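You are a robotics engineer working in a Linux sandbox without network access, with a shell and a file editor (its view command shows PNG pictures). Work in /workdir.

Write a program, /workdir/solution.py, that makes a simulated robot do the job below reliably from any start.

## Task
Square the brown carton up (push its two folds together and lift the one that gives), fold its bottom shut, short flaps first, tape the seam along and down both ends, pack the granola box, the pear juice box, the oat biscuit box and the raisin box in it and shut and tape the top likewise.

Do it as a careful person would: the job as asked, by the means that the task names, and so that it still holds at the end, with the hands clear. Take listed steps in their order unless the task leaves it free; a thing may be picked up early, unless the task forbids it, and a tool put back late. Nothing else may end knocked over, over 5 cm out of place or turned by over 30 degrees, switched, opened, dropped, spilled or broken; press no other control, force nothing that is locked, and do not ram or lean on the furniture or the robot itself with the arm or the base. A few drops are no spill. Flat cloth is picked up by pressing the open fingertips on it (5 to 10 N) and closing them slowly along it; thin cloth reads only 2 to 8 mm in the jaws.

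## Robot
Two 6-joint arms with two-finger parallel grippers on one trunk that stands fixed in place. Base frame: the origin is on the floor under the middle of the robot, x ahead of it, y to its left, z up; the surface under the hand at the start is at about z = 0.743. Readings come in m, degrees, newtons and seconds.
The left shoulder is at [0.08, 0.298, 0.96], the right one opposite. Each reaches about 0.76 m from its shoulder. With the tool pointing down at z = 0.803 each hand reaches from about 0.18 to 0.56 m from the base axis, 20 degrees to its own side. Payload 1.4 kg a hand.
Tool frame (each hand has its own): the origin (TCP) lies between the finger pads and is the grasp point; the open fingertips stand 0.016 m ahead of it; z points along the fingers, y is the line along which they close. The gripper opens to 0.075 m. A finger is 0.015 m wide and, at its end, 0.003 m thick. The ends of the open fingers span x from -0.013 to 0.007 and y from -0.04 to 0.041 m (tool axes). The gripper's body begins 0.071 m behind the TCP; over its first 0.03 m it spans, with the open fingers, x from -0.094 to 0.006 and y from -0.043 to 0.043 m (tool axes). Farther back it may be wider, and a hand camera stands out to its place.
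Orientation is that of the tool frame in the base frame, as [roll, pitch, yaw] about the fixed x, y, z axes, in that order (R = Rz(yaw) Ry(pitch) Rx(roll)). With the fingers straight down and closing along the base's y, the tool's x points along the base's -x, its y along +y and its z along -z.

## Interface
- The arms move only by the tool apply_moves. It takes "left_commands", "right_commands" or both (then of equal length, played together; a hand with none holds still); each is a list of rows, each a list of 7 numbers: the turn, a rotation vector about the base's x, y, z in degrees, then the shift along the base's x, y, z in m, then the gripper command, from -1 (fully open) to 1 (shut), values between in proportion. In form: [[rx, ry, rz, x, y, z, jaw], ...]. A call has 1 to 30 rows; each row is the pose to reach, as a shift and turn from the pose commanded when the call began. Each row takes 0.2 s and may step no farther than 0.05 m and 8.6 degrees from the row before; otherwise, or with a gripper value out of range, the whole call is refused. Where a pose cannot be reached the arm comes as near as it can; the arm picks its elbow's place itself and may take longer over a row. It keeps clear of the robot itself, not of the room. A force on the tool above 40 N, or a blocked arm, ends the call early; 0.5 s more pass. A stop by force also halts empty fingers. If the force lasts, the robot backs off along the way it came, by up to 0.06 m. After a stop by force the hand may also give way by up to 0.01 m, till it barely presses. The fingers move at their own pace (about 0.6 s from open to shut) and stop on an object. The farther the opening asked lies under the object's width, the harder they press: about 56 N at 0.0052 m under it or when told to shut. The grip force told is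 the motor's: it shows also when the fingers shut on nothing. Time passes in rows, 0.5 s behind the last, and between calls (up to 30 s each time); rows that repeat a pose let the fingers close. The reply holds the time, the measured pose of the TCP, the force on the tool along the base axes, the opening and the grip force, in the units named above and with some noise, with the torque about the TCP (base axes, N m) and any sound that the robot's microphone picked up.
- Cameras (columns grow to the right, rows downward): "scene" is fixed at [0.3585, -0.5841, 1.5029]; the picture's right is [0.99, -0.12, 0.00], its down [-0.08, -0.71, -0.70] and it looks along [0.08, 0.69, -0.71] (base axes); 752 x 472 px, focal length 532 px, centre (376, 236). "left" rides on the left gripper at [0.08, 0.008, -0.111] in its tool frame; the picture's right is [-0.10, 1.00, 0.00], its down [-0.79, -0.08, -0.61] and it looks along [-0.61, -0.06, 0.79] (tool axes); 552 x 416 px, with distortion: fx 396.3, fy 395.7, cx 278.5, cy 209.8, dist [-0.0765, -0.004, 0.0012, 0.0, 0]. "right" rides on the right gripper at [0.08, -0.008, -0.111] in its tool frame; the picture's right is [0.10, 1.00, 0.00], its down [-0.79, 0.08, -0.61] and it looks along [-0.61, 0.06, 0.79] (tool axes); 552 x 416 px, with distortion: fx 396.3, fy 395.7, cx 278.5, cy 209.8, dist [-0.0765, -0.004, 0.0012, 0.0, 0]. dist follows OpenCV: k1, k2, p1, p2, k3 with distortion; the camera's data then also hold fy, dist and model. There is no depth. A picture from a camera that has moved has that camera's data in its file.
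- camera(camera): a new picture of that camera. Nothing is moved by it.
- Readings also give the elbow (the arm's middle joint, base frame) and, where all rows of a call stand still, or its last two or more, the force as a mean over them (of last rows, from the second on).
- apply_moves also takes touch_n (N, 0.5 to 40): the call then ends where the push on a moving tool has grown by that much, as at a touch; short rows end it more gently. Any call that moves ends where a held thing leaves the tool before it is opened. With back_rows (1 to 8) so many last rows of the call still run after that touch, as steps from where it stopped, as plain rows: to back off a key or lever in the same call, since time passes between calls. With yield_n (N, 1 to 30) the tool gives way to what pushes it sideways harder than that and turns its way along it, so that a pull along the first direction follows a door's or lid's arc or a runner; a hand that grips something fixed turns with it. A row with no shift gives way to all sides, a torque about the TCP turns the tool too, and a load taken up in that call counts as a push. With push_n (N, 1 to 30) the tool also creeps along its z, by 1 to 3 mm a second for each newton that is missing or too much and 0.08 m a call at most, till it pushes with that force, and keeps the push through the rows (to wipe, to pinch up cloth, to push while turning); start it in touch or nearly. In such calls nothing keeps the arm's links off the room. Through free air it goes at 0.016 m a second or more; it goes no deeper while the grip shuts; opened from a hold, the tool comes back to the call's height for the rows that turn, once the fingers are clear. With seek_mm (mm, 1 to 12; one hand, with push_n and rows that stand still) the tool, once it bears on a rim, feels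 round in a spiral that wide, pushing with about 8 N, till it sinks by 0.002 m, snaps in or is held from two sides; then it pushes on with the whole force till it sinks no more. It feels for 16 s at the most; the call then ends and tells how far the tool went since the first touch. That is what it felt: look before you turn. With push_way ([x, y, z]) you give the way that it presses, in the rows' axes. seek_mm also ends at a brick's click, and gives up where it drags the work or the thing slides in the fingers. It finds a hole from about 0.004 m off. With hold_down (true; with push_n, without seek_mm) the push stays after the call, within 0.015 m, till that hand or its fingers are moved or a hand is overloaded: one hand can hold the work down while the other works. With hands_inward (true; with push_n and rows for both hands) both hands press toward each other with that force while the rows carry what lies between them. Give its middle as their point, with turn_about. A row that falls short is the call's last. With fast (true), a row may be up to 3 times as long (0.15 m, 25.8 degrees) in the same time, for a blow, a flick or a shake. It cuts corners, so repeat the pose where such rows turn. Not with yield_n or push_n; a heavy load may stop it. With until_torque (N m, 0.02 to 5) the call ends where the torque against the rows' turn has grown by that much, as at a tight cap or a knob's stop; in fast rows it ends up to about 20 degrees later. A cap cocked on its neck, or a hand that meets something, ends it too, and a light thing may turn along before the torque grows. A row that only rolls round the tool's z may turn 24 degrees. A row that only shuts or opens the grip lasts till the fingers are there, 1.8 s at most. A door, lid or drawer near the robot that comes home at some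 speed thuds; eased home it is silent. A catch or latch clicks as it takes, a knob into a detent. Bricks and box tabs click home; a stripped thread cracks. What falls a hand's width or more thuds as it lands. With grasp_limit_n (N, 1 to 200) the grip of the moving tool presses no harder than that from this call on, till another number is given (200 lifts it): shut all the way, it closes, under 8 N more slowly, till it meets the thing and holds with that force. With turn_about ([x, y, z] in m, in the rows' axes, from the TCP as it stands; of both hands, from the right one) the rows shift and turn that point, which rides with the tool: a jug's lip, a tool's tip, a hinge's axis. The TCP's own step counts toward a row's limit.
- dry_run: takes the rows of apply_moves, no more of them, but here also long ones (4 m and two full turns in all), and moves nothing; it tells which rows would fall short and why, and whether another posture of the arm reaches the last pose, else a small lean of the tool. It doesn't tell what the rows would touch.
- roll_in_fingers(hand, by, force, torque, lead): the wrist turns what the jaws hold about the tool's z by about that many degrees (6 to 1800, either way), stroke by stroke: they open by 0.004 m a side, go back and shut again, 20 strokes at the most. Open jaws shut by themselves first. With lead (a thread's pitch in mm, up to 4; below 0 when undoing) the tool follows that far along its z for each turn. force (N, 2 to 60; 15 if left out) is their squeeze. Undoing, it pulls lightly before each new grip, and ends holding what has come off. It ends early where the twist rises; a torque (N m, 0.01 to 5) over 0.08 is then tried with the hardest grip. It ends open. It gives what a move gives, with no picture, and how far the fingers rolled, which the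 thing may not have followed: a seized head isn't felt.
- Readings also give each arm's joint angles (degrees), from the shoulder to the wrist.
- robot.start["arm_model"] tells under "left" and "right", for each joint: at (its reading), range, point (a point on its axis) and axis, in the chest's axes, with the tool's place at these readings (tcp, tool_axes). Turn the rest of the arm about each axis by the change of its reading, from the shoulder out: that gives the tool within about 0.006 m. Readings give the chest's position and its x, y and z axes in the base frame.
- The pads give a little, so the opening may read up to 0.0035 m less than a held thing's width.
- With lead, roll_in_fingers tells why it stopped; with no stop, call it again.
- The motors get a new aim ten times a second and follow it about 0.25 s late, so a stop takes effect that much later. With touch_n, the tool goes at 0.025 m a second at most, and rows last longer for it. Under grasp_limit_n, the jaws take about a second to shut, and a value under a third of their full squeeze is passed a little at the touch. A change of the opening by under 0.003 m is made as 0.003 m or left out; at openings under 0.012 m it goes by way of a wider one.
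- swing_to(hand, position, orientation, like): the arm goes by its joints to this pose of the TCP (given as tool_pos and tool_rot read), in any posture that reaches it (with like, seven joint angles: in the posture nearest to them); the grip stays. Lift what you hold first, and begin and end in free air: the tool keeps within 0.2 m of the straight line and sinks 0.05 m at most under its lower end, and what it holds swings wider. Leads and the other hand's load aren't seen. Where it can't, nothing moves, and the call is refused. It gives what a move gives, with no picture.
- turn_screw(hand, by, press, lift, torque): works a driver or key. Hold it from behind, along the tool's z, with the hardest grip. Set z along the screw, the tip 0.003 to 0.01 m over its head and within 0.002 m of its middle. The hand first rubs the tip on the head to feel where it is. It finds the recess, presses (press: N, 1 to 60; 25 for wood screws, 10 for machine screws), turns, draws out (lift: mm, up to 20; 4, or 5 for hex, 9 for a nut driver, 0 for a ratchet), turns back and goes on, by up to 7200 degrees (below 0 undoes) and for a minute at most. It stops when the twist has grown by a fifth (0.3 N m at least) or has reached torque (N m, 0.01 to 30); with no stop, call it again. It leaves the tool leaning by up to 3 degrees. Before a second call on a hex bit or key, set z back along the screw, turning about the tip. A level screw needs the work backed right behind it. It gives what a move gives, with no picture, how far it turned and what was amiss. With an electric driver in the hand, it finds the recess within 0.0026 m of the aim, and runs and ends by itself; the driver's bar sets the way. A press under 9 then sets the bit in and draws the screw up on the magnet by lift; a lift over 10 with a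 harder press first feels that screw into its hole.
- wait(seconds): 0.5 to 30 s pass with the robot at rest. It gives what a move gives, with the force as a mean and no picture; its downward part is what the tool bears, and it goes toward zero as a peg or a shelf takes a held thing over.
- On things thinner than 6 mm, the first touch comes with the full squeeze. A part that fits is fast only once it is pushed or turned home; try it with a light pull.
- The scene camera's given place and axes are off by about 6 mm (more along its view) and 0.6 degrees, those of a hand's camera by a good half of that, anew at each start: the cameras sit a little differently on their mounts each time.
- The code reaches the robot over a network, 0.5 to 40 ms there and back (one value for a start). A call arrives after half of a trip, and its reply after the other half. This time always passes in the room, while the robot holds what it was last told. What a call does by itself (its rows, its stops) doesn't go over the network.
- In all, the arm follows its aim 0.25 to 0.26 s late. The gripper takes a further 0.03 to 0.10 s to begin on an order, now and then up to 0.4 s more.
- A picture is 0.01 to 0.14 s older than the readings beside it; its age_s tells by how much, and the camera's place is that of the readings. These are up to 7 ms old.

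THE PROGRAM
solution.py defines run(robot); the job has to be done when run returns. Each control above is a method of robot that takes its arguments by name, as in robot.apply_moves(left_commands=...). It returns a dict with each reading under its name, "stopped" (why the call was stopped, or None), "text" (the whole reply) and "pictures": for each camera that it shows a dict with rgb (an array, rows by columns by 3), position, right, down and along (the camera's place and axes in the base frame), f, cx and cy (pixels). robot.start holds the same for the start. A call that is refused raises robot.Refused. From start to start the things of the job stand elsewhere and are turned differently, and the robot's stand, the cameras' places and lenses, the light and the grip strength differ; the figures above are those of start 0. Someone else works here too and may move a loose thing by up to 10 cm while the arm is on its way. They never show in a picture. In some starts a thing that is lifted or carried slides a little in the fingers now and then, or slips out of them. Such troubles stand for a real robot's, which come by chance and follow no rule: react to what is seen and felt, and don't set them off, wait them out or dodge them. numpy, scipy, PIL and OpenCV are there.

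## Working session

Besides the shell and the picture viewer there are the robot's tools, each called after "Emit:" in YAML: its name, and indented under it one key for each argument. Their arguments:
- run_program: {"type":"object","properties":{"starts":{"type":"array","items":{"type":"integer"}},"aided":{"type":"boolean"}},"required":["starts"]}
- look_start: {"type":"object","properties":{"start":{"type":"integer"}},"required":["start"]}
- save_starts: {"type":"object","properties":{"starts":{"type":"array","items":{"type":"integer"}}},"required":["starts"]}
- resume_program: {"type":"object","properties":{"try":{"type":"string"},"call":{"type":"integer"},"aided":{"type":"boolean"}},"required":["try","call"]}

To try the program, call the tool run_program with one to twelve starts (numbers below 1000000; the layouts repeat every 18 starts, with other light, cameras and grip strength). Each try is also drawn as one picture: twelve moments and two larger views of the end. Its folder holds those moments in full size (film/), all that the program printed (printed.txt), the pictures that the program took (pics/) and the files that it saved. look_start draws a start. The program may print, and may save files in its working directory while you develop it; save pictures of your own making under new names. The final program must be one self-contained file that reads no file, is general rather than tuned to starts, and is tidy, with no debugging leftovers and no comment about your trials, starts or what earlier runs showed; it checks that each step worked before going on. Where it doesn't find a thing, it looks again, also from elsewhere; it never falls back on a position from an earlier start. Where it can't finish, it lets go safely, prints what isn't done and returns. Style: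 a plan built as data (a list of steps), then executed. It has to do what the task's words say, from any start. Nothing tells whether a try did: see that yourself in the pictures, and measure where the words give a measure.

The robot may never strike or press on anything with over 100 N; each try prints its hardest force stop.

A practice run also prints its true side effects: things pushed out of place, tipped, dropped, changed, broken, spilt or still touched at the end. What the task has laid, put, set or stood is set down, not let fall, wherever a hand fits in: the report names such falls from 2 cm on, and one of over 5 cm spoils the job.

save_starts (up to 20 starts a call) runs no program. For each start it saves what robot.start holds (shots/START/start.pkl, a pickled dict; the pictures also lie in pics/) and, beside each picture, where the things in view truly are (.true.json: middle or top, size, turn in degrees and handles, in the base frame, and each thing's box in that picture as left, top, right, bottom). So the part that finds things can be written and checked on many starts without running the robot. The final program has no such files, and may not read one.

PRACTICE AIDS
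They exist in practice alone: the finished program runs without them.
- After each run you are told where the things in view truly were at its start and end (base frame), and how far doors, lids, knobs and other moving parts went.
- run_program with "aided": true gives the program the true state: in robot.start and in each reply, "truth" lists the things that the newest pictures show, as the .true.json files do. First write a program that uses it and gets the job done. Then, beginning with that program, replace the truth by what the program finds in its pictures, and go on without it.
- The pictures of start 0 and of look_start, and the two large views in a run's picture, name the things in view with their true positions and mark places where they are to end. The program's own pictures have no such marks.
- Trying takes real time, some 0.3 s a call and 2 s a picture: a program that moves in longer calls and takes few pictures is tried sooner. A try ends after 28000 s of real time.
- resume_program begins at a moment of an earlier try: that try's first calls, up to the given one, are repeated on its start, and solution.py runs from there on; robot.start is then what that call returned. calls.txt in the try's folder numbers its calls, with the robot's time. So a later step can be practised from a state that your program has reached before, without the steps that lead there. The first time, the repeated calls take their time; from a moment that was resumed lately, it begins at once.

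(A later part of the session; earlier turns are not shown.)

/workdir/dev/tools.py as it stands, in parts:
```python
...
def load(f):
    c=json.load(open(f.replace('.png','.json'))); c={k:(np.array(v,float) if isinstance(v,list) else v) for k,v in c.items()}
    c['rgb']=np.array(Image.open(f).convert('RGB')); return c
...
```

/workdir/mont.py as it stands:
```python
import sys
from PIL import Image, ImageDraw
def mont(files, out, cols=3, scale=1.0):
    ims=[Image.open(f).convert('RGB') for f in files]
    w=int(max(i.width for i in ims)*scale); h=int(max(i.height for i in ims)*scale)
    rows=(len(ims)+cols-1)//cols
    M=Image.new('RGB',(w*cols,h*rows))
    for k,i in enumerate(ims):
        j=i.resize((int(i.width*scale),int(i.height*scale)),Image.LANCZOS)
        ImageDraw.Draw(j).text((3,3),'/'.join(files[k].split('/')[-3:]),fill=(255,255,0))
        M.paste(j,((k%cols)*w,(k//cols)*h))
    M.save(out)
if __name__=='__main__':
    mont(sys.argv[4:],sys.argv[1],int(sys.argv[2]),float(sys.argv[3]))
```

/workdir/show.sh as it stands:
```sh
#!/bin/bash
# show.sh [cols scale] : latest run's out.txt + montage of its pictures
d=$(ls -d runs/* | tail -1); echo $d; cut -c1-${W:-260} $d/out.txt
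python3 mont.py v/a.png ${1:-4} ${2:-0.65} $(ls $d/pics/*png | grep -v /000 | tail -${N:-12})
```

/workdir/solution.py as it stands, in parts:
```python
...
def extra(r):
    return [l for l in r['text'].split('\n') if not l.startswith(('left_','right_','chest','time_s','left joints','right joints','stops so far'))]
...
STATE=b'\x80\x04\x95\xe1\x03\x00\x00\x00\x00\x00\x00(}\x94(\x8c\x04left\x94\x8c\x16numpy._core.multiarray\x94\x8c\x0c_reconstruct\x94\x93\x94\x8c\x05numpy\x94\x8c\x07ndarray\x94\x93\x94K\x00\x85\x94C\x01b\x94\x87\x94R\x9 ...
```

```bash
mkdir -p /workdir/src && cd /workdir && cat > src/a_geometry.py <<'EOF'
import math
from dataclasses import dataclass, field, replace

import cv2
import numpy as np
from scipy import ndimage, optimize
from scipy.spatial.transform import Rotation


class Failed(Exception):
    """A step did not work."""


# ---------------------------------------------------------------- geometry

def vec(*values):
    return np.array(values, float)


ZERO, EX, EY, UP = vec(0, 0, 0), vec(1, 0, 0), vec(0, 1, 0), vec(0, 0, 1)


def unit(v):
    return np.asarray(v, float) / np.linalg.norm(v)


def sin(degrees):
    return math.sin(math.radians(degrees))


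def cos(degrees):
    return math.cos(math.radians(degrees))


def heading(v):
    return math.degrees(math.atan2(v[1], v[0]))


def wrap(degrees, period=360):
    return (degrees + period / 2) % period - period / 2


def Rx(a):
    c, s = cos(a), sin(a)
    return np.array([[1, 0, 0], [0, c, -s], [0, s, c]])


def Ry(a):
    c, s = cos(a), sin(a)
    return np.array([[c, 0, s], [0, 1, 0], [-s, 0, c]])


def Rz(a):
    c, s = cos(a), sin(a)
    return np.array([[c, -s, 0], [s, c, 0], [0, 0, 1]])


def from_rotvec(degrees):
    return Rotation.from_rotvec(degrees, degrees=True).as_matrix()


def to_rotvec(R):
    return Rotation.from_matrix(R).as_rotvec(degrees=True)


@dataclass
class Block:
    """A cuboid: its middle, its axes and its edge lengths."""
    centre: np.ndarray
    R: np.ndarray
    size: np.ndarray

    def distance(self, points):
        d = np.abs((points - self.centre) @ self.R) - self.size / 2
        return np.linalg.norm(np.maximum(d, 0), axis=-1) + np.minimum(d.max(-1), 0)


EOF
cat > src/b_arm.py <<'EOF'
# ---------------------------------------------------------------- the arms

SIDE = {'left': 1.0, 'right': -1.0}
OTHER = {'left': 'right', 'right': 'left'}
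UPPER_ARM, FOREARM, FOREARM_BEND, WRIST = 0.264, 0.2523, 13.76, 0.074
WRIST_TO_TCP = vec(0.044, 0, 0.1665)
Q_MIN, Q_MAX = vec(-148, -88, 20, -88, -88, -118), vec(173, 118, 175, 88, 88, 118)
STIFFNESS = vec(80, 80, 80, 10, 10, 10)            # N m per radian
FRICTION = vec(0.3, 0.95, 1.1, 0.6, 0.6, 0.45)     # degrees by which a joint trails
FULL_OPENING = 0.075
TIP = vec(-0.003, 0, 0.016)                        # between the fingertips, in the tool frame
TRUNK = Block(vec(-0.05, 0, 0.766), np.eye(3), vec(0.40, 0.84, 0.20))


def arm_base(hand):
    return vec(0.06, 0.3 * SIDE[hand], 0.96)


def joint_places(hand, q):
    """Shoulder, elbow, both wrist joints and the tool's axes for joint angles q."""
    A = Rz(q[0])
    shoulder = arm_base(hand) + 0.02 * A[:, 0]
    fore, pitch = q[1] + q[2] - FOREARM_BEND, q[1] + q[2] + q[3]
    elbow = shoulder + UPPER_ARM * (sin(q[1]) * A[:, 0] + cos(q[1]) * UP)
    wrist = elbow + FOREARM * (sin(fore) * A[:, 0] + cos(fore) * UP)
    B = A @ Ry(pitch)
    return shoulder, elbow, wrist, wrist + WRIST * B[:, 2], B @ Rx(q[4]) @ Rz(q[5])


def forward(hand, q):
    *_, knuckle, R = joint_places(hand, q)
    return knuckle + R @ WRIST_TO_TCP, R


def inverse(hand, p, R):
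    """Joint angles for a tool pose, and how many degrees they stay inside their range."""
    c = p - R @ WRIST_TO_TCP - arm_base(hand)
    azimuth = heading(c)
    M = Rz(-azimuth) @ R
    yaw = -math.degrees(math.asin(min(1, max(-1, M[1, 2]))))
    pitch = (heading((M[2, 2], M[0, 2])) + 30) % 360 - 30
    out, up = math.hypot(c[0], c[1]) - 0.02 - WRIST * sin(pitch), c[2] - WRIST * cos(pitch)
    span = math.hypot(out, up)
    k = (span ** 2 - UPPER_ARM ** 2 - FOREARM ** 2) / (2 * UPPER_ARM * FOREARM)
    bend = math.degrees(math.acos(min(1, max(-1, k))))
    shoulder = heading((up, out)) - heading((UPPER_ARM + FOREARM * cos(bend), FOREARM * sin(bend)))
    elbow = bend + FOREARM_BEND
    q = vec(azimuth, shoulder, elbow, pitch - shoulder - elbow, yaw, heading((M[1, 1], M[1, 0])))
    return q, min(np.min(q - Q_MIN), np.min(Q_MAX - q), (UPPER_ARM + FOREARM - span) * 600)


def lean_for(hand, q, force, point):
    """How far the soft joints must be aimed past q to exert a force at a point of the tool."""
    shoulder, elbow, wrist, knuckle, R = joint_places(hand, q)
    at = knuckle + R @ (WRIST_TO_TCP + point)
    across = Rz(q[0])[:, 1]
    axes = np.array([UP, across, across, across, R @ Rz(-q[5])[:, 0], R[:, 2]])
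    places = np.array([arm_base(hand), shoulder, elbow, wrist, knuckle, knuckle])
    return np.degrees(np.cross(axes, at - places) @ force / STIFFNESS)


def hand_balls(opening):
    """Balls (x, y, z, radius) that cover the hand and its camera, in the tool frame."""
    half = opening / 2
    paired = np.array([(-0.003, half + 0.001, 0.009, 0.008), (-0.010, half + 0.003, -0.012, 0.013),
                       (-0.020, 0.7 * half + 0.008, -0.038, 0.020),
                       (-0.016, 0.021, -0.082, 0.024), (-0.071, 0.021, -0.086, 0.024)])
    single = [(-0.044, 0, -0.125, 0.036), (0.082, 0, -0.122, 0.027), (0.03, 0, -0.13, 0.014)]
    return np.vstack([paired, paired * vec(1, -1, 1, 1), single])


def arm_balls(hand, q, tool_balls):
    """Centres and radii of the balls that cover an arm; those of the tool come first."""
    shoulder, elbow, wrist, knuckle, R = joint_places(hand, q)
    links = [knuckle, wrist, *(wrist + (elbow - wrist) * k for k in (0.25, 0.5, 0.75, 1.0)),
             *(elbow + (shoulder - elbow) * k for k in (0.3, 0.6))]
    centres = np.vstack([knuckle + (tool_balls[:, :3] + WRIST_TO_TCP) @ R.T, links])
    return centres, np.r_[tool_balls[:, 3], 0.05, 0.045, 0.04, 0.04, 0.045, 0.055, 0.045, 0.045]


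@dataclass
class Aim:
    """Where a point of the tool is to be, how the tool is turned and what force it exerts there."""
    p: np.ndarray
    R: np.ndarray
    force: np.ndarray = field(default_factory=ZERO.copy)
    point: np.ndarray = field(default_factory=TIP.copy)

    @property
    def tcp(self):
        return self.p - self.R @ self.point

    def shifted(self, by, force=ZERO):
        return replace(self, p=self.p + by, force=force)

    def toward(self, goal, share):
        start = self.tcp + self.R @ goal.point
        return Aim(start + (goal.p - start) * share,
                   from_rotvec(to_rotvec(goal.R @ self.R.T) * share) @ self.R,
                   self.force + (goal.force - self.force) * share, goal.point)

    def rows_to(self, goal, step, turn):
        shift = np.linalg.norm(goal.p - self.tcp - self.R @ goal.point)
        angle = np.linalg.norm(to_rotvec(goal.R @ self.R.T))
        return max(1, math.ceil(max(shift / step, angle / turn, np.linalg.norm(goal.force - self.force) / 4) - 1e-6))


class Arm:
    """What is known of one arm: its aim, its last command and what it carries."""

    def __init__(self, hand):
        self.hand = hand
        self.opening = FULL_OPENING
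        self.weight, self.weight_at, self.load_balls = 0.0, ZERO, np.zeros((0, 4))
        self.aim = self.q = self.command = self.drag = self.trim = None

    def start_from(self, p, R):
        self.aim = self.command = Aim(p, R, point=ZERO)
        self.q = inverse(self.hand, p, R)[0]
        self.drag, self.trim = np.zeros(6), np.zeros(6)

    def tool_balls(self):
        return np.vstack([hand_balls(self.opening), self.load_balls])

    def slack(self, aim):
        return inverse(self.hand, aim.tcp, aim.R)[1]

    def solve(self, aim):
        q, slack = inverse(self.hand, aim.tcp, aim.R)
        if slack < 1:
            raise Failed(f'the {self.hand} hand cannot reach {aim.p.round(3)} (joints {q.round()})')
        return q

    def commands(self, path):
        """Poses to command so that the soft, sticky joints follow a path of aims."""
        joints = [self.solve(aim) for aim in path]
        result = []
        for aim, q, ahead in zip(path, joints, joints[1:] + joints[-1:]):
            self.drag = np.clip(self.drag + 6 * (q - self.q), -FRICTION, FRICTION)
            self.aim, self.q = aim, q
            lean = lean_for(self.hand, q, aim.force, aim.point) + lean_for(self.hand, q, self.weight * UP, self.weight_at)
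            lead = (ahead - q) * vec(0, 0, 0, 0.6, 0.6, 0.6)
            target = np.clip(q + self.drag + self.trim + lean + lead, Q_MIN + 1, Q_MAX - 1)
            result.append(Aim(*forward(self.hand, target), point=ZERO))
        return result


class Robot:
    """Moves both arms along lines, with forces, and round obstacles."""

    def __init__(self, api):
        self.api = api
        self.reply = api.start
        self.random = np.random.default_rng(0)
        self.arms = {hand: Arm(hand) for hand in SIDE}
        for hand, arm in self.arms.items():
            arm.start_from(*self.pose(hand))

    def pose(self, hand):
        R = Rotation.from_euler('xyz', self.reply[hand + '_tool_rot'], degrees=True).as_matrix()
        return vec(*self.reply[hand + '_tool_pos']), R

    def place(self, hand, point=TIP):
        p, R = self.pose(hand)
        return p + R @ point

    def aim(self, hand):
        return self.arms[hand].aim

    def opening(self, hand):
        return self.reply[hand + '_opening']

    def picture(self, camera):
        return self.api.camera(camera=camera)['pictures'][camera]

    def play(self, paths, rest=1, **options):
        """Follow one aim a row with each hand in paths; raises Failed where the robot stops short."""
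        count = max(map(len, paths.values())) + rest
        marks = {}
        for hand, path in paths.items():
            arm = self.arms[hand]
            marks[hand] = [arm.command] + arm.commands(path + path[-1:] * (count - len(path)))
        rows = {hand: [] for hand in paths}
        for i in range(count):
            parts = max(m[i].rows_to(m[i + 1], 0.048, 8.4) for m in marks.values())
            for hand, m in marks.items():
                rows[hand] += [m[i].toward(m[i + 1], (k + 1) / parts) for k in range(parts)]
        for first in range(0, max(map(len, rows.values())), 30):
            call = {}
            for hand in paths:
                arm, chunk = self.arms[hand], rows[hand][first:first + 30]
                jaw = 1 - 2 * arm.opening / FULL_OPENING
                call[hand + '_commands'] = [
                    np.r_[to_rotvec(row.R @ arm.command.R.T), row.p - arm.command.p, jaw].tolist() for row in chunk]
                arm.command = chunk[-1]
            self.reply = self.api.apply_moves(**call, **options)
            if self.reply['stopped'] or 'out of reach' in self.reply['text']:
                reason = self.reply['stopped'] or 'a pose was out of reach'
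                self.take_bearings()
                raise Failed(f'the arms stopped short: {reason}')

    def take_bearings(self):
        """After a stop, make the measured poses the commanded ones."""
        for hand, arm in self.arms.items():
            arm.start_from(*self.pose(hand))
            try:
                self.reply = self.api.swing_to(hand=hand, position=self.reply[hand + '_tool_pos'],
                                               orientation=self.reply[hand + '_tool_rot'])
            except self.api.Refused:
                pass

    def move(self, step=0.035, turn=7.0, rest=1, **routes):
        """Go on straight lines through one aim or a list of aims per hand; the hands keep in step."""
        routes = {hand: [self.aim(hand)] + (r if isinstance(r, list) else [r]) for hand, r in routes.items()}
        legs = max(map(len, routes.values()))
        routes = {hand: r + r[-1:] * (legs - len(r)) for hand, r in routes.items()}
        paths = {hand: [] for hand in routes}
        for i in range(legs - 1):
            count = max(r[i].rows_to(r[i + 1], step, turn) for r in routes.values())
            for hand, r in routes.items():
                paths[hand] += [r[i].toward(r[i + 1], (k + 1) / count) for k in range(count)]
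        self.play(paths, rest)

    def grip(self, limit=200, **openings):
        for hand, opening in openings.items():
            self.arms[hand].opening = opening
        self.play({hand: [self.aim(hand)] for hand in openings}, rest=3, grasp_limit_n=limit)

    def settle(self, *hands):
        """Take out what the joints still miss of their aim; the tools must be in free air."""
        for hand in hands:
            arm = self.arms[hand]
            arm.trim = np.clip(arm.trim + 0.9 * (arm.q - inverse(hand, *self.pose(hand))[0]), -4, 4)
        self.play({hand: [self.aim(hand)] for hand in hands}, rest=2)

    def room(self, hand, obstacles):
        """A function that gives the arm's least distance from everything else, for joint angles q."""
        tool, other = self.arms[hand].tool_balls(), self.arms[OTHER[hand]]
        their_centres, their_radii = arm_balls(other.hand, other.q, other.tool_balls())
        foot = Block(arm_base(hand) - 0.03 * UP, np.eye(3), vec(0.13, 0.13, 0.16))

        def distance(q):
            centres, radii = arm_balls(hand, q, tool)
            gaps = [np.min(block.distance(centres) - radii) for block in [TRUNK, *obstacles]]
            between = np.linalg.norm(centres[:, None] - their_centres, axis=-1) - their_radii - radii[:, None]
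            return min(*gaps, between.min() - 0.01, np.min((foot.distance(centres) - radii)[:len(tool) + 2]))
        return distance

    def route(self, hand, goal, obstacles, clearance=0.025):
        """Joint angles that lead to the goal with room to spare, by way of up to two corners."""
        distance, start = self.room(hand, obstacles), self.arms[hand].q
        at_start, at_goal = distance(start), distance(goal)
        sweep = vec(8, 7, 6, 4, 3, 2) / 1000

        def clear(a, b):
            count = int(np.linalg.norm((b - a) * sweep) / 0.015) + 2
            for share in self.random.permutation(np.linspace(0, 1, count)):
                q = a + (b - a) * share
                needed = min(clearance, at_start - 0.003 + 0.1 * np.linalg.norm((q - start) * sweep),
                             at_goal - 0.003 + 0.1 * np.linalg.norm((q - goal) * sweep))
                if distance(q) < needed:
                    return False
            return True

        if clear(start, goal):
            return [start, goal]
        from_start, from_goal = [start], [goal]
        for spread in np.linspace(8, 70, 900):
            share = self.random.uniform()
            q = np.clip(start + (goal - start) * share + self.random.normal(0, spread, 6) * vec(.6, .6, .7, 1, 1, 1),
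                        Q_MIN + vec(60, 30, 18, 4, 4, 4), Q_MAX - vec(80, 20, 14, 4, 4, 4))
            if distance(q) < clearance:
                continue
            if clear(start, q):
                from_start.append(q)
                for other in from_goal[:8]:
                    if clear(q, other):
                        return [start, q, other, goal]
            elif clear(q, goal):
                from_goal.append(q)
                for other in from_start[1:8]:
                    if clear(other, q):
                        return [start, other, q, goal]
        raise Failed(f'the {hand} arm finds no free way')

    def travel(self, hand, goal, obstacles, opening=None):
        """Go to an aim through free air."""
        arm = self.arms[hand]
        final = arm.opening if opening is None else opening
        arm.opening, arm.trim = max(arm.opening, final), np.zeros(6)
        corners = self.route(hand, arm.solve(goal), obstacles)
        arm.opening, path = final, []
        for a, b in zip(corners, corners[1:]):
            count = math.ceil(np.max(np.abs(b - a) / vec(5, 6, 7, 7, 7, 8)))
            path += [Aim(*forward(hand, a + (b - a) * (k + 1) / count), point=ZERO) for k in range(count)]
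        self.play({hand: path[:-1] + [goal]})


EOF
cat > dev/harness.py <<'EOF'
# ---- experiment harness
import pickle as _pk, io as _io, contextlib as _cl, traceback as _tb
np.set_printoptions(precision=3, suppress=True, linewidth=170)
class Spy:
    """logs calls, keeps truth"""
    def __init__(s,api):
        s.api=api; s.Refused=api.Refused; s.start=api.start; s.T={}; s.fresh={}; s.log=[]; s.bot=None; s.verbose=False; s.extra=lambda:None; s.pics=[]
        if 'left_tool_pos' not in s.start: s.start=api.wait(seconds=0.5)
        s.note(s.start); s.t=s.start['time_s']
    def note(s,r):
        s.fresh={x['name']:x for x in r.get('truth') or []}; s.T.update(s.fresh)
    def camera(s,**k):
        r=s.api.camera(**k); s.note(r); s.pics.append((k['camera'],s.t,dict(s.fresh))); return r
    def __getattr__(s,n):
        def f(**k):
            r=getattr(s.api,n)(**k); s.note(r); s.t=r.get('time_s',s.t)
            ex=[l for l in r['text'].split('\n') if not l.startswith(('left_','right_','chest','time_s','left joints','right joints','stops so far'))]
            if ex: print('   !!',n,ex)
            if n=='apply_moves' and s.verbose:
                for h in SIDE:
                    if h+'_commands' in k:
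                        a=s.bot.arms[h]; R=Rotation.from_euler('xyz',r[h+'_tool_rot'],degrees=True).as_matrix(); p=vec(*r[h+'_tool_pos']); q=inverse(h,p,R)[0]; p=p+R@a.aim.point
                        print('  t=%.1f'%s.t,h[0],p,'err',((p-a.aim.p)*1000).round(),'lag',(inverse(h,a.command.p,a.command.R)[0]-a.drag-q).round(1),'F',r[h+'_wrist_force'],'op',r[h+'_opening'])
            return r
        return f
def mark(b,name):
    b.api.log.append((name,b.api.t,_pk.dumps(({h:{k:(vars(v) if isinstance(v,Aim) else v) for k,v in vars(a).items()} for h,a in b.arms.items()},b.api.T,b.api.extra())),{k:v for k,v in b.reply.items() if k!='pictures'})); print('== mark',name,b.api.t)
def angles(b,*cams):
    T={}
    for c in cams or ('scene',): b.picture(c); T.update(b.api.fresh)
    o=['%s=%g'%(''.join(w[0] for w in n.split()[2:]),round(t['now'])) for n,t in sorted(T.items()) if 'now' in t and abs(t['now'])>1.5 and 'back wall' not in n]
    W=[T[n] for n in ('brown carton right wall','brown carton left wall','brown carton back wall') if n in T]
    print(' '.join(o),'|',*([W[0]['name'][13],W[0]['centre'],'axis',W[0]['axis']] if W else []))
def run(api):
    spy=Spy(api); b=Robot(spy); spy.bot=b; f=_io.StringIO(); b.saved=None
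    if 'STATE' in globals():
        A,T,b.saved=_pk.loads(STATE); spy.T={**T,**spy.T}
        for h in A:
            for k,v in A[h].items(): setattr(b.arms[h],k,Aim(**v) if isinstance(v,dict) else v)
    with _cl.redirect_stdout(f):
        try: main(b)
        except Exception: print(''.join(_tb.format_exc().splitlines(True)[-12:]))
        mark(b,'end')
    if getattr(api,'fake',0): print(f.getvalue()[-700:] if 'Error' in f.getvalue() or 'Failed' in f.getvalue() else 'kinematics ok'); return
    open('out.txt','w').write(f.getvalue()); _pk.dump(spy.log,open('log.pkl','wb')); _pk.dump(spy.pics,open('pics.pkl','wb'))
EOF
cat > mk.py <<'EOF'
import sys,pickle,glob,json,numpy as np
# mk.py exp1,exp2 START | mk.py exp1,exp2 runNo markName  -> solution.py (experiment) + offline reach check; prints the call to resume from
s=''.join(open(f).read() for f in sorted(glob.glob('src/[a-y]_*.py')))+open('dev/harness.py').read()+''.join(open('dev/%s.py'%e).read() for e in sys.argv[1].split(','))
L=None
if len(sys.argv)>3:
    d=glob.glob('runs/%s*'%sys.argv[2])[0]; n=int(d.split('start')[1])
    L=[x for x in pickle.load(open(d+'/log.pkl','rb')) if x[0]==sys.argv[3]][-1]
    c=[l.split() for l in open(d+'/calls.txt') if l[0].isdigit()]
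    print(d,[x[0] for x in c if abs(float(x[1])-L[1])<0.11 and x[3]!='camera'])
    s+='\nSTATE=%r\n'%L[2]
else: n=int(sys.argv[2])
open('solution.py','w').write(s)
import os
if os.environ.get('NOFAKE'): sys.exit()
import solution as S
class Fake:
    Refused=KeyError; fake=1
    def __init__(s):
        s.d=pickle.load(open(f'shots/{n%18}/start.pkl','rb')); s.d['text']='time_s'
        s.d['truth']=sum((json.load(open(f'shots/{n%18}/pics/000_{c}.true.json'))['things'] for c in ('scene','left','right')),[])
        if L: s.d=dict(L[3],pictures=s.d['pictures'],text='time_s')
        s.start=dict(s.d)
    def apply_moves(s,**k):
        for h in S.SIDE:
            if h+'_commands' in k:
                r=k[h+'_commands'][-1]; s.d[h+'_tool_pos']=np.array(s.d[h+'_tool_pos'])+r[3:6]
                s.d[h+'_tool_rot']=(S.Rotation.from_rotvec(r[:3],degrees=True)*S.Rotation.from_euler('xyz',s.d[h+'_tool_rot'],degrees=True)).as_euler('xyz',degrees=True)
        return dict(s.d)
    def camera(s,**k): return dict(s.d)
    wait=camera
S.run(Fake())
EOF
cat > dev/f1.py <<'EOF'
PAD=vec(0.006,0,0.012)
def slant(az,el,roll): return Rz(az)@Ry(90+el)@Rz(roll)
def axes(z,x): z=unit(z); x=unit(x-z*(x@z)); return np.stack([x,np.cross(z,x),z],1)
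ZT=0.731
TABLE=Block(vec(0.6,0,ZT-0.1),np.eye(3),vec(2,2,0.2)); LEAF=Block(vec(0.734,-0.142,0.863),Rz(-84),vec(0.42,0.193,0.265))
def main(b):
    t=b.api.T['brown carton']; c=vec(*t['centre'][:2],ZT); yaw=t['yaw']
    obs=[Block(vec(0.6,0,ZT-0.06),np.eye(3),vec(2,2,0.2)),LEAF]
    def ends(c,yaw,F,th=2,gap=0,down=0):
        X=Rz(yaw)@EX; Z=Rz(yaw)@EY; A=c-X*(0.122+gap); C=c+X*(0.122+gap+0.17*cos(th))+UP*0.17*sin(th); d=unit(A-C)
        return dict(left=Aim(A,slant(yaw+25,42,-70),-X*(d@X)*F-UP*(F>0)),right=Aim(C-UP*0.006,from_rotvec(-Z*min(20,-8+th*0.35))@Rz(15+max(0,th-60)*0.4)@axes(-UP,-X),d*F-UP*down,PAD))
    def seq(L): return {h:[x[h] for x in L] for h in SIDE}
    e=ends(c,yaw,0,gap=0.03)
    for h in SIDE: b.travel(h,e[h].shifted(UP*0.07),obs,0)
    b.move(**seq([e,ends(c,yaw,0),ends(c,yaw,8)]),step=0.015)
    c=vec(0.45,-0.13,ZT); yaw=-90
    b.move(**ends(c,yaw,8),step=0.015); angles(b)
    b.move(**seq([ends(c,yaw,F,th) for F,th in ((10,8),(20,8),(25,8),(28,8),(30,8))]),rest=3,step=0.01); angles(b)
    b.move(**seq([ends(c,yaw,F,th) for F,th in ((26,12),(20,16),(15,22),(11,30),(8,40),(7,50),(6,60),(5,70),(5,80),(5,90),(4,100))]),step=0.012); angles(b)
    X=Rz(yaw)@EX
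    b.move(left=[b.aim('left').shifted(-X*0.03),b.aim('left').shifted(-X*0.15+UP*0.18)])
    b.move(right=[ends(c-X*0.01*i,yaw,0,th,down=7)['right'] for i,th in enumerate((105,112,120,130,140))],step=0.012); angles(b)
    b.move(right=[ends(c-X*0.04,yaw,0,th)['right'] for th in (135,120,105,90,70)],step=0.02)
    b.move(right=b.aim('right').shifted(X*0.05+UP*0.03)); angles(b); mark(b,'square')
    t=b.api.T['brown carton back bottom flap']; X=-vec(*t['axis'])*np.sign(t['axis'][1]); yaw=heading(X); Z=Rz(yaw)@EY
    g=vec(*t['centre'])-Z*0.02-X*0.03
    def R(p,yaw): return Rz(yaw+90)@Ry(p)@Rx(-30)@Rz(-90)
    box=Block(vec(*t['centre'])+Z*0.093-UP*0.085,Rz(yaw),vec(0.29,0.27,0.175))
    b.travel('right',Aim(g-Z*0.055+UP*0.004,R(106,yaw),point=ZERO),[TABLE,LEAF,box],0.05)
    b.api.verbose=True
    b.move(right=Aim(g,R(103,yaw),point=ZERO),step=0.015); angles(b,'right','scene')
    b.grip(right=0); mark(b,'pinched')
    e=vec(0.475,-0.01,ZT+0.25)
    for k in np.linspace(0,1,5)[1:]:
        p=g+(e-g)*k*k; p[2]=ZT+0.25*sin(70*k)+0.174*cos(70*k)
        b.move(right=Aim(p,R(103+66*k,yaw+(-90-yaw)*k),point=ZERO),turn=6,rest=0); angles(b)
    b.move(right=Aim(e+EX*0.02,R(169,-90),point=ZERO),step=0.008,rest=2); angles(b)
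    b.grip(right=0.05); angles(b)
    b.move(right=Aim(e+vec(0,-0.05,0.06),R(160,-90),point=ZERO)); angles(b)
EOF
python3 mk.py f1 14
```

```text
lution.py", line 299, in move
    self.play(paths, rest)
    ~~~~~~~~~^^^^^^^^^^^^^
  File "/workdir/solution.py", line 259, in play
    marks[hand] = [arm.command] + arm.commands(path + path[-1:] * (count - len(path)))
                                  ~~~~~~~~~~~~^^^^^^^^^^^^^^^^^^^^^^^^^^^^^^^^^^^^^^^^
  File "/workdir/solution.py", line 213, in commands
    joints = [self.solve(aim) for aim in path]
              ~~~~~~~~~~^^^^^
  File "/workdir/solution.py", line 208, in solve
    raise Failed(f'the {self.hand} hand cannot reach {aim.p.round(3)} (joints {q.round()})')
solution.Failed: the right hand cannot reach [ 0.45  -0.082  0.834] (joints [30. 62. 40. 88. 17. 75.])

== mark end 0.0
```

```bash
cd /workdir && sed -i 's/from_rotvec(-Z\*min(20,-8+th\*0.35))@Rz(15+max(0,th-60)\*0.4)/from_rotvec(-Z*min(25,-8+th*0.35))@from_rotvec(X*th*0.15)@Rz(15+max(0,th-60)*0.2)/' dev/f1.py && python3 mk.py f1 14 | tail -4
```

```text
solution.Failed: the right hand cannot reach [ 0.22  -0.23   0.745] (joints [  95.  108.  168. -136.   73.  -33.])

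== mark end 0.0
```

Emit:
run_program:
  starts: [14]
  aided: true

```text
start 14: the program ran to its end; ended at 34 s after 15 calls; force stops 0; side effects: none; picture: runs/022_start14/film.png
truly, at the start (base frame, m): brown carton middle [0.406, -0.132, 0.732], turned -104.0 degrees; granola box middle [0.365, 0.134, 0.749], turned 25.0 degrees; brown carton inside top [0.362, -0.121, 0.819], turned -104.0 degrees; pear juice box middle [0.308, 0.313, 0.749], turned 147.0 degrees; oat biscuit box middle [0.606, 0.206, 0.746], turned 83.0 degrees; raisin box middle [0.521, 0.278, 0.743], turned 93.0 degrees; brown carton left bottom flap middle [0.327, -0.076, 0.739], turned to 0.0 degrees (shut 90.0, open 0.0); brown carton front bottom flap middle [0.315, -0.109, 0.732], turned to 0.0 degrees (shut 90.0, open 0.0); brown carton left wall middle [0.414, -0.098, 0.739], turned to 2.0 degrees (shut 90.0, open 0.0); brown carton back bottom flap middle [0.272, -0.274, 0.742], turned to 0.0 degrees (shut 90.0, open 0.0); brown carton right bottom flap middle [0.267, -0.309, 0.735], turned to -0.0 degrees (shut 90.0, open 0.0); brown carton back wall middle [0.363, -0.297, 0.742], turned to 178.0 degrees (shut 90.0, open 0.0); brown carton left top flap middle [0.502, -0.121, 0.739], turned to 0.0 degrees (shut 90.0, open 0.0); brown carton front top flap middle [0.497, -0.156, 0.732], turned to 0.0 degrees (shut 90.0, open 0.0); brown carton right wall middle [0.355, -0.331, 0.735], turned to 2.0 degrees (shut 90.0, open 0.0); brown carton back top flap middle [0.454, -0.32, 0.742], turned to 0.0 degrees (shut 90.0, open 0.0)
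truly, at the end (base frame, m): brown carton middle [0.428, -0.045, 0.732], turned -84.0 degrees; pear juice box middle [0.308, 0.313, 0.749], turned 147.0 degrees; oat biscuit box middle [0.606, 0.206, 0.746], turned 83.0 degrees; raisin box middle [0.521, 0.278, 0.743], turned 93.0 degrees; brown carton right wall middle [0.445, -0.191, 0.815], turned to 72.8 degrees (shut 90.0, open 0.0); brown carton right bottom flap middle [0.355, -0.201, 0.815], turned to -0.0 degrees (shut 90.0, open 0.0); brown carton left bottom flap middle [0.328, 0.041, 0.816], turned to 0.4 degrees (shut 90.0, open 0.0); brown carton right top flap middle [0.534, -0.181, 0.815], turned to -0.0 degrees (shut 90.0, open 0.0); brown carton back wall middle [0.434, -0.095, 0.899], turned to 107.2 degrees (shut 90.0, open 0.0); brown carton back bottom flap middle [0.341, -0.105, 0.899], turned to 0.0 degrees (shut 90.0, open 0.0); brown carton back top flap middle [0.527, -0.084, 0.899], turned to 0.0 degrees (shut 90.0, open 0.0); brown carton front bottom flap middle [0.335, -0.055, 0.732], turned to 0.0 degrees (shut 90.0, open 0.0); red tape gun middle [0.617, -0.509, 0.76], turned -29.0 degrees; leaflet middle [0.734, -0.142, 0.863], turned -84.0 degrees
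truly, parts that move: brown carton left bottom flap turns from 90 (shut) to 0 (open) degrees: 0 at the start, 0 to 0.4 on the way, 0.4 at the end; brown carton front bottom flap turns from 90 (shut) to 0 (open) degrees: 0 at the start, 0 to 0 on the way, 0 at the end; brown carton left wall turns from 90 (shut) to 0 (open) degrees: 2 at the start, 2 to 135 on the way, 72.8 at the end; brown carton back bottom flap turns from 90 (shut) to 0 (open) degrees: 0 at the start, 0 to 0 on the way, 0 at the end; brown carton right bottom flap turns from 90 (shut) to 0 (open) degrees: -0 at the start, -0 to -0 on the way, -0 at the end; brown carton back wall turns from 90 (shut) to 0 (open) degrees: 178 at the start, 45 to 178 on the way, 107.2 at the end; brown carton left top flap turns from 90 (shut) to 0 (open) degrees: 0 at the start, 0 to 0 on the way, -0 at the end; brown carton front top flap turns from 90 (shut) to 0 (open) degrees: 0 at the start, 0 to 0 on the way, 0 at the end
le "solution.py", line 416, in run
    try: main(b)
         ~~~~^^^
  File "solution.py", line 449, in main
    b.travel('right',Aim(g-Z*0.055+UP*0.004,R(106,yaw),point=ZERO),[TABLE,LEAF,box],0.05)
    ~~~~~~~~^^^^^^^^^^^^^^^^^^^^^^^^^^^^^^^^^^^^^^^^^^^^^^^^^^^^^^^^^^^^^^^^^^^^^^^^^^^^^
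  File "solution.py", line 368, in travel
    corners = self.route(hand, arm.solve(goal), obstacles)
                               ~~~~~~~~~^^^^^^
  File "solution.py", line 208, in solve
    raise Failed(f'the {self.hand} hand cannot reach {aim.p.round(3)} (joints {q.round()})')
<run_path>.Failed: the right hand cannot reach [ 0.263 -0.084  0.903] (joints [ 72.   9. 178. -80.  34. -72.])

== mark end 33.6
```

```bash
cd /workdir
N=12 W=190 ./show.sh 4 0.5
```

```text
runs/022_start14cut: runs/022_start14/out.txt: No such file or directory
```

View /workdir/v/a.png

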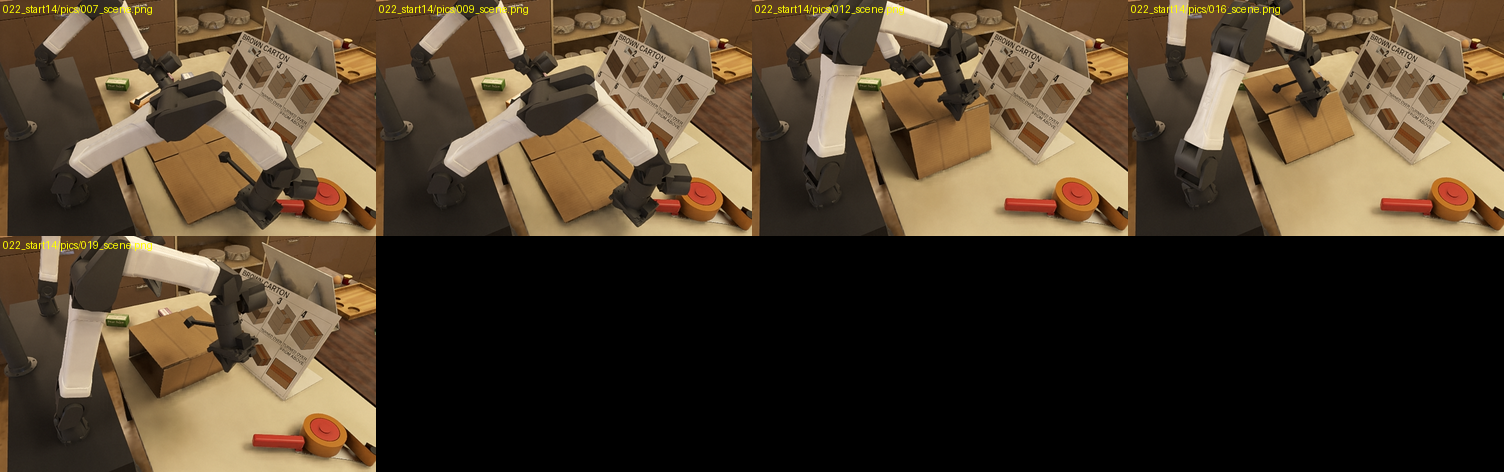

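```bash
cd /workdir && sed -i "s/if getattr(api,'fake',0):/if type(api).__name__=='Fake':/" dev/harness.py && python3 - <<'EOF'
s=open('dev/f1.py').read()
s=s.replace("(105,112,120,130,140))],step=0.012); angles(b)","(105,112,120,130,140))],step=0.012,rest=25); angles(b)")
s=s.replace("g=vec(*t['centre'])-Z*0.02-X*0.03","g=vec(*t['centre'])-Z*0.02-X*0.06").replace("g-Z*0.055+UP*0.004,R(106","g-Z*0.05+UP*0.008,R(110")
open('dev/f1.py','w').write(s)
EOF
python3 mk.py f1 14 | tail -4
```

```text
solution.Failed: the right hand cannot reach [ 0.219 -0.198  0.75 ] (joints [  92.   91.  171. -122.   67.  -32.])

== mark end 0.0
```

Emit:
run_program:
  starts: [14]
  aided: true

```text
start 14: the program ran to its end; ended at 12 s after 5 calls; force stops 1, the hardest at 40 N; side effects: none; picture: runs/023_start14/film.png
truly, at the start (base frame, m): brown carton middle [0.406, -0.132, 0.732], turned -104.0 degrees; granola box middle [0.365, 0.134, 0.749], turned 25.0 degrees; brown carton inside top [0.362, -0.121, 0.819], turned -104.0 degrees; pear juice box middle [0.308, 0.313, 0.749], turned 147.0 degrees; oat biscuit box middle [0.606, 0.206, 0.746], turned 83.0 degrees; raisin box middle [0.521, 0.278, 0.743], turned 93.0 degrees; brown carton left bottom flap middle [0.327, -0.076, 0.739], turned to 0.0 degrees (shut 90.0, open 0.0); brown carton front bottom flap middle [0.315, -0.109, 0.732], turned to 0.0 degrees (shut 90.0, open 0.0); brown carton left wall middle [0.414, -0.098, 0.739], turned to 2.0 degrees (shut 90.0, open 0.0); brown carton back bottom flap middle [0.272, -0.274, 0.742], turned to 0.0 degrees (shut 90.0, open 0.0); brown carton right bottom flap middle [0.267, -0.309, 0.735], turned to -0.0 degrees (shut 90.0, open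 0.0); brown carton back wall middle [0.363, -0.297, 0.742], turned to 178.0 degrees (shut 90.0, open 0.0); brown carton left top flap middle [0.502, -0.121, 0.739], turned to 0.0 degrees (shut 90.0, open 0.0); brown carton front top flap middle [0.497, -0.156, 0.732], turned to 0.0 degrees (shut 90.0, open 0.0); brown carton right wall middle [0.355, -0.331, 0.735], turned to 2.0 degrees (shut 90.0, open 0.0); brown carton back top flap middle [0.454, -0.32, 0.742], turned to 0.0 degrees (shut 90.0, open 0.0)
truly, at the end (base frame, m): brown carton inside top [0.361, -0.122, 0.819], turned -104.0 degrees; pear juice box middle [0.308, 0.313, 0.749], turned 147.0 degrees; oat biscuit box middle [0.606, 0.206, 0.746], turned 83.0 degrees; raisin box middle [0.521, 0.278, 0.743], turned 93.0 degrees; brown carton right wall middle [0.354, -0.332, 0.735], turned to 2.0 degrees (shut 90.0, open 0.0); brown carton left wall middle [0.413, -0.099, 0.739], turned to 2.0 degrees (shut 90.0, open 0.0); brown carton back wall middle [0.363, -0.298, 0.742], turned to 178.0 degrees (shut 90.0, open 0.0); brown carton left bottom flap middle [0.325, -0.077, 0.739], turned to 0.0 degrees (shut 90.0, open 0.0); brown carton right bottom flap middle [0.267, -0.31, 0.735], turned to 0.0 degrees (shut 90.0, open 0.0); brown carton back top flap middle [0.454, -0.32, 0.742], turned to 0.0 degrees (shut 90.0, open 0.0); brown carton back bottom flap middle [0.272, -0.275, 0.742], turned to 0.0 degrees (shut 90.0, open 0.0); brown carton front bottom flap middle [0.313, -0.11, 0.733], turned to 0.1 degrees (shut 90.0, open 0.0); red tape gun middle [0.546, -0.501, 0.76], turned -19.0 degrees; leaflet middle [0.734, -0.142, 0.863], turned -84.0 degrees
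truly, parts that move: brown carton left bottom flap turns from 90 (shut) to 0 (open) degrees: 0 at the start, 0 to 0 on the way, 0 at the end; brown carton front bottom flap turns from 90 (shut) to 0 (open) degrees: 0 at the start, 0 to 0.1 on the way, 0.1 at the end; brown carton left wall turns from 90 (shut) to 0 (open) degrees: 2 at the start, 2 to 2 on the way, 2 at the end; brown carton back bottom flap turns from 90 (shut) to 0 (open) degrees: 0 at the start, 0 to 0 on the way, 0 at the end; brown carton right bottom flap turns from 90 (shut) to 0 (open) degrees: -0 at the start, -0 to -0 on the way, 0 at the end; brown carton back wall turns from 90 (shut) to 0 (open) degrees: 178 at the start, 178 to 178 on the way, 178 at the end; brown carton left top flap turns from 90 (shut) to 0 (open) degrees: 0 at the start, 0 to 0 on the way, 0 at the end; brown carton front top flap turns from 90 (shut) to 0 (open) degrees: 0 at the start, 0 to 0 on the way, 0 at the end
```

```bash
cd /workdir && N=12 W=190 ./show.sh 4 0.5
```

```text
runs/023_start14
   !! apply_moves ['stopped in row 10 (left hand): the force on the tool passed its limit at 40 N (the readings are from after the stop); the commanded pose is now the measured one']
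  File "solution.py", line 416, in run
    try: main(b)
         ~~~~^^^
  File "solution.py", line 435, in main
    b.move(**seq([e,ends(c,yaw,0),ends(c,yaw,8)]),step=0.015)
    ~~~~~~^^^^^^^^^^^^^^^^^^^^^^^^^^^^^^^^^^^^^^^^^^^^^^^^^^^
  File "solution.py", line 299, in move
    self.play(paths, rest)
    ~~~~~~~~~^^^^^^^^^^^^^
  File "solution.py", line 277, in play
    raise Failed(f'the arms stopped short: {reason}')
<run_path>.Failed: the arms stopped short: stopped in row 10 (left hand): the force on the tool passed its limit at 40 N (the readings are from after the stop); the commanded pose is now the

== mark end 11.5Traceback (most recent call last):
  File "/workdir/mont.py", line 14, in <module>
    mont(sys.argv[4:],sys.argv[1],int(sys.argv[2]),float(sys.argv[3]))
    ~~~~^^^^^^^^^^^^^^^^^^^^^^^^^^^^^^^^^^^^^^^^^^^^^^^^^^^^^^^^^^^^^^
  File "/workdir/mont.py", line 5, in mont
    w=int(max(i.width for i in ims)*scale); h=int(max(i.height for i in ims)*scale)
          ~~~^^^^^^^^^^^^^^^^^^^^^^
ValueError: max() iterable argument is empty
```

View /workdir/v/a.png

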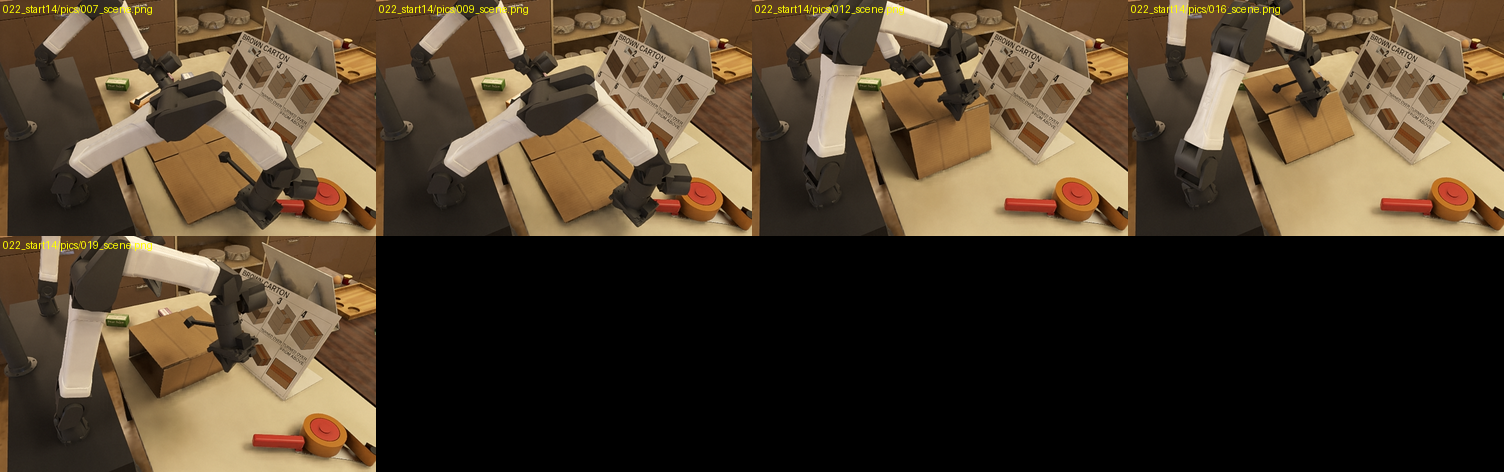

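```bash
cd /workdir && python3 - <<'EOF'
s=open('dev/f1.py').read()
s=s.replace("b.move(**seq([e,ends(c,yaw,0),ends(c,yaw,8)]),step=0.015)","b.move(**{h:e[h].shifted(UP*0.02) for h in e},rest=0); b.move(**seq([e]+[ends(c,yaw,F) for F in (0,1,2,3,5,8)]),step=0.005)")
open('dev/f1.py','w').write(s)
EOF
python3 mk.py f1 14 | tail -4
```

```text
solution.Failed: the right hand cannot reach [ 0.219 -0.198  0.75 ] (joints [  92.   91.  171. -122.   67.  -32.])

== mark end 0.0
```

Emit:
run_program:
  starts: [14]
  aided: true

```text
start 14: the program ran to its end; ended at 65 s after 37 calls; force stops 0; side effects: none; picture: runs/024_start14/film.png
truly, at the start (base frame, m): brown carton middle [0.406, -0.132, 0.732], turned -104.0 degrees; granola box middle [0.365, 0.134, 0.749], turned 25.0 degrees; brown carton inside top [0.362, -0.121, 0.819], turned -104.0 degrees; pear juice box middle [0.308, 0.313, 0.749], turned 147.0 degrees; oat biscuit box middle [0.606, 0.206, 0.746], turned 83.0 degrees; raisin box middle [0.521, 0.278, 0.743], turned 93.0 degrees; brown carton left bottom flap middle [0.327, -0.076, 0.739], turned to 0.0 degrees (shut 90.0, open 0.0); brown carton front bottom flap middle [0.315, -0.109, 0.732], turned to 0.0 degrees (shut 90.0, open 0.0); brown carton left wall middle [0.414, -0.098, 0.739], turned to 2.0 degrees (shut 90.0, open 0.0); brown carton back bottom flap middle [0.272, -0.274, 0.742], turned to 0.0 degrees (shut 90.0, open 0.0); brown carton right bottom flap middle [0.267, -0.309, 0.735], turned to -0.0 degrees (shut 90.0, open 0.0); brown carton back wall middle [0.363, -0.297, 0.742], turned to 178.0 degrees (shut 90.0, open 0.0); brown carton left top flap middle [0.502, -0.121, 0.739], turned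 to 0.0 degrees (shut 90.0, open 0.0); brown carton front top flap middle [0.497, -0.156, 0.732], turned to 0.0 degrees (shut 90.0, open 0.0); brown carton right wall middle [0.355, -0.331, 0.735], turned to 2.0 degrees (shut 90.0, open 0.0); brown carton back top flap middle [0.454, -0.32, 0.742], turned to 0.0 degrees (shut 90.0, open 0.0)
truly, at the end (base frame, m): brown carton middle [0.329, -0.065, 0.867], turned -90.0 degrees; granola box middle [0.365, 0.135, 0.749], turned 24.0 degrees; brown carton inside top [0.415, -0.064, 0.912], turned -90.0 degrees; pear juice box middle [0.308, 0.313, 0.749], turned 147.0 degrees; oat biscuit box middle [0.606, 0.206, 0.746], turned 83.0 degrees; raisin box middle [0.521, 0.278, 0.743], turned 93.0 degrees; brown carton back bottom flap middle [0.501, -0.077, 0.961], turned to 1.5 degrees (shut 90.0, open 0.0); brown carton left bottom flap middle [0.415, 0.051, 0.957], turned to 0.4 degrees (shut 90.0, open 0.0); brown carton left wall middle [0.415, 0.051, 0.867], turned to 85.1 degrees (shut 90.0, open 0.0); brown carton front bottom flap middle [0.329, -0.065, 0.961], turned to 0.3 degrees (shut 90.0, open 0.0); brown carton right bottom flap middle [0.416, -0.193, 0.957], turned to -0.0 degrees (shut 90.0, open 0.0); brown carton back wall middle [0.502, -0.077, 0.867], turned to 94.9 degrees (shut 90.0, open 0.0); brown carton left top flap middle [0.415, 0.051, 0.777], turned to 0.0 degrees (shut 90.0, open 0.0); brown carton right wall middle [0.416, -0.193, 0.867], turned to 85.1 degrees (shut 90.0, open 0.0); brown carton back top flap middle [0.502, -0.077, 0.773], turned to 0.0 degrees (shut 90.0, open 0.0); brown carton front top flap middle [0.33, -0.065, 0.773], turned to 1.7 degrees (shut 90.0, open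 0.0)
truly, parts that move: brown carton left bottom flap turns from 90 (shut) to 0 (open) degrees: 0 at the start, 0 to 0.4 on the way, 0.4 at the end; brown carton front bottom flap turns from 90 (shut) to 0 (open) degrees: 0 at the start, 0 to 0.3 on the way, 0.3 at the end; brown carton left wall turns from 90 (shut) to 0 (open) degrees: 2 at the start, 2 to 135 on the way, 85.1 at the end; brown carton back bottom flap turns from 90 (shut) to 0 (open) degrees: 0 at the start, -9.9 to 5.2 on the way, 1.5 at the end; brown carton right bottom flap turns from 90 (shut) to 0 (open) degrees: -0 at the start, -0 to -0 on the way, -0 at the end; brown carton back wall turns from 90 (shut) to 0 (open) degrees: 178 at the start, 45 to 178 on the way, 94.9 at the end; brown carton left top flap turns from 90 (shut) to 0 (open) degrees: 0 at the start, 0 to 0 on the way, 0 at the end; brown carton front top flap turns from 90 (shut) to 0 (open) degrees: 0 at the start, 0 to 4.6 on the way, 1.7 at the end
```

```bash
cd /workdir && N=12 W=190 ./show.sh 4 0.5
```

```text
runs/024_start14
lw=2 rw=2 | r [0.44, -0.334, 0.735] axis [-1.0, 0.01, 0.0]
lw=4 rw=4 | r [0.441, -0.334, 0.738] axis [-1.0, 0.01, 0.0]
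lw=106 rw=106 | r [0.444, -0.229, 0.817] axis [-1.0, 0.0, 0.0]
lw=135 rw=135 | r [0.441, -0.127, 0.796] axis [-1.0, -0.01, 0.0]
lw=90 rw=90 | r [0.444, -0.182, 0.819] axis [-1.0, -0.02, 0.0]
== mark square 40.7
  t=51.4 r [ 0.327 -0.001  0.903] err [ 0. -0. -3.] lag [-0.  -0.7  0.2  0.1 -0.1 -0.2] F [-2.6, -1.6, 2.5] op 0.0505
lw=90 rw=90 | r [0.444, -0.182, 0.819] axis [-1.0, -0.02, 0.0]
  t=53.2 r [0.332 0.007 0.924] err [ 5.  9. 18.] lag [ 0.1 -0.1  1.5  3.3 -0.1  3.1] F [-0.6, 1.4, 3.0] op 0.0027
== mark pinched 53.2
  t=54.7 r [0.342 0.    0.983] err [ 6.  2. 11.] lag [ 0.2 -0.2 -0.1  3.3 -1.   2. ] F [-0.3, -0.1, -2.1] op 0.0027
bbf=-10 ftf=5 lw=88 rw=88 | r [0.412, -0.18, 0.85] axis [-0.95, 0.01, 0.3]
  t=56.2 r [ 0.369 -0.002  1.028] err [ 5.  2. 11.] lag [-0.1  0.6 -0.3  2.4 -1.2  0.9] F [-1.1, -3.2, -1.0] op 0.0027
bbf=-5 ftf=4 lw=86 rw=86 | r [0.387, -0.179, 0.881] axis [-0.77, 0.02, 0.63]
  t=57.5 r [ 0.415 -0.004  1.034] err [ 5.  3. -1.] lag [-0.1 -0.1 -1.   2.5 -0.8 -0.1] F [-1.8, -2.0, -1.9] op 0.0027
ftf=2 lw=85 rw=85 | r [0.379, -0.18, 0.895] axis [-0.48, 0.04, 0.88]
  t=59.2 r [ 0.477 -0.009  1.024] err [ 2.  1. -1.] lag [-0.1  0.5 -1.3  1.5 -0.5  0.1] F [-6.9, -3.4, -5.6] op 0.0027
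bbf=-2 lw=85 rw=85 | r [0.402, -0.185, 0.904] axis [-0.2, 0.04, 0.98]
  t=61.5 r [ 0.499 -0.01   0.99 ] err [5. 0. 9.] lag [ 0.4  1.  -0.4  1.4  0.4 -0.2] F [-0.2, -0.4, 3.6] op 0.0025
bbf=5 ftf=2 lw=89 rw=89 | r [0.416, -0.187, 0.875] axis [-0.08, 0.01, 1.0]
  t=63.3 r [ 0.498 -0.011  0.981] err [ 3. -1. -0.] lag [ 0.3  0.3 -0.7  1.1  0.4 -0. ] F [-2.7, -1.1, -0.2] op 0.0503
ftf=2 lw=88 rw=88 | r [0.421, -0.188, 0.867] axis [0.0, 0.0, 1.0]
  t=64.7 r [ 0.47  -0.059  1.038] err [-5.  1. -3.] lag [-0.4  0.6 -1.2  0.2 -0.  -0.4] F [4.0, 2.0, 2.2] op 0.0503
ftf=2 lw=85 rw=85 | r [0.416, -0.193, 0.867] axis [0.0, 0.0, 1.0]
== mark end 64.7
```

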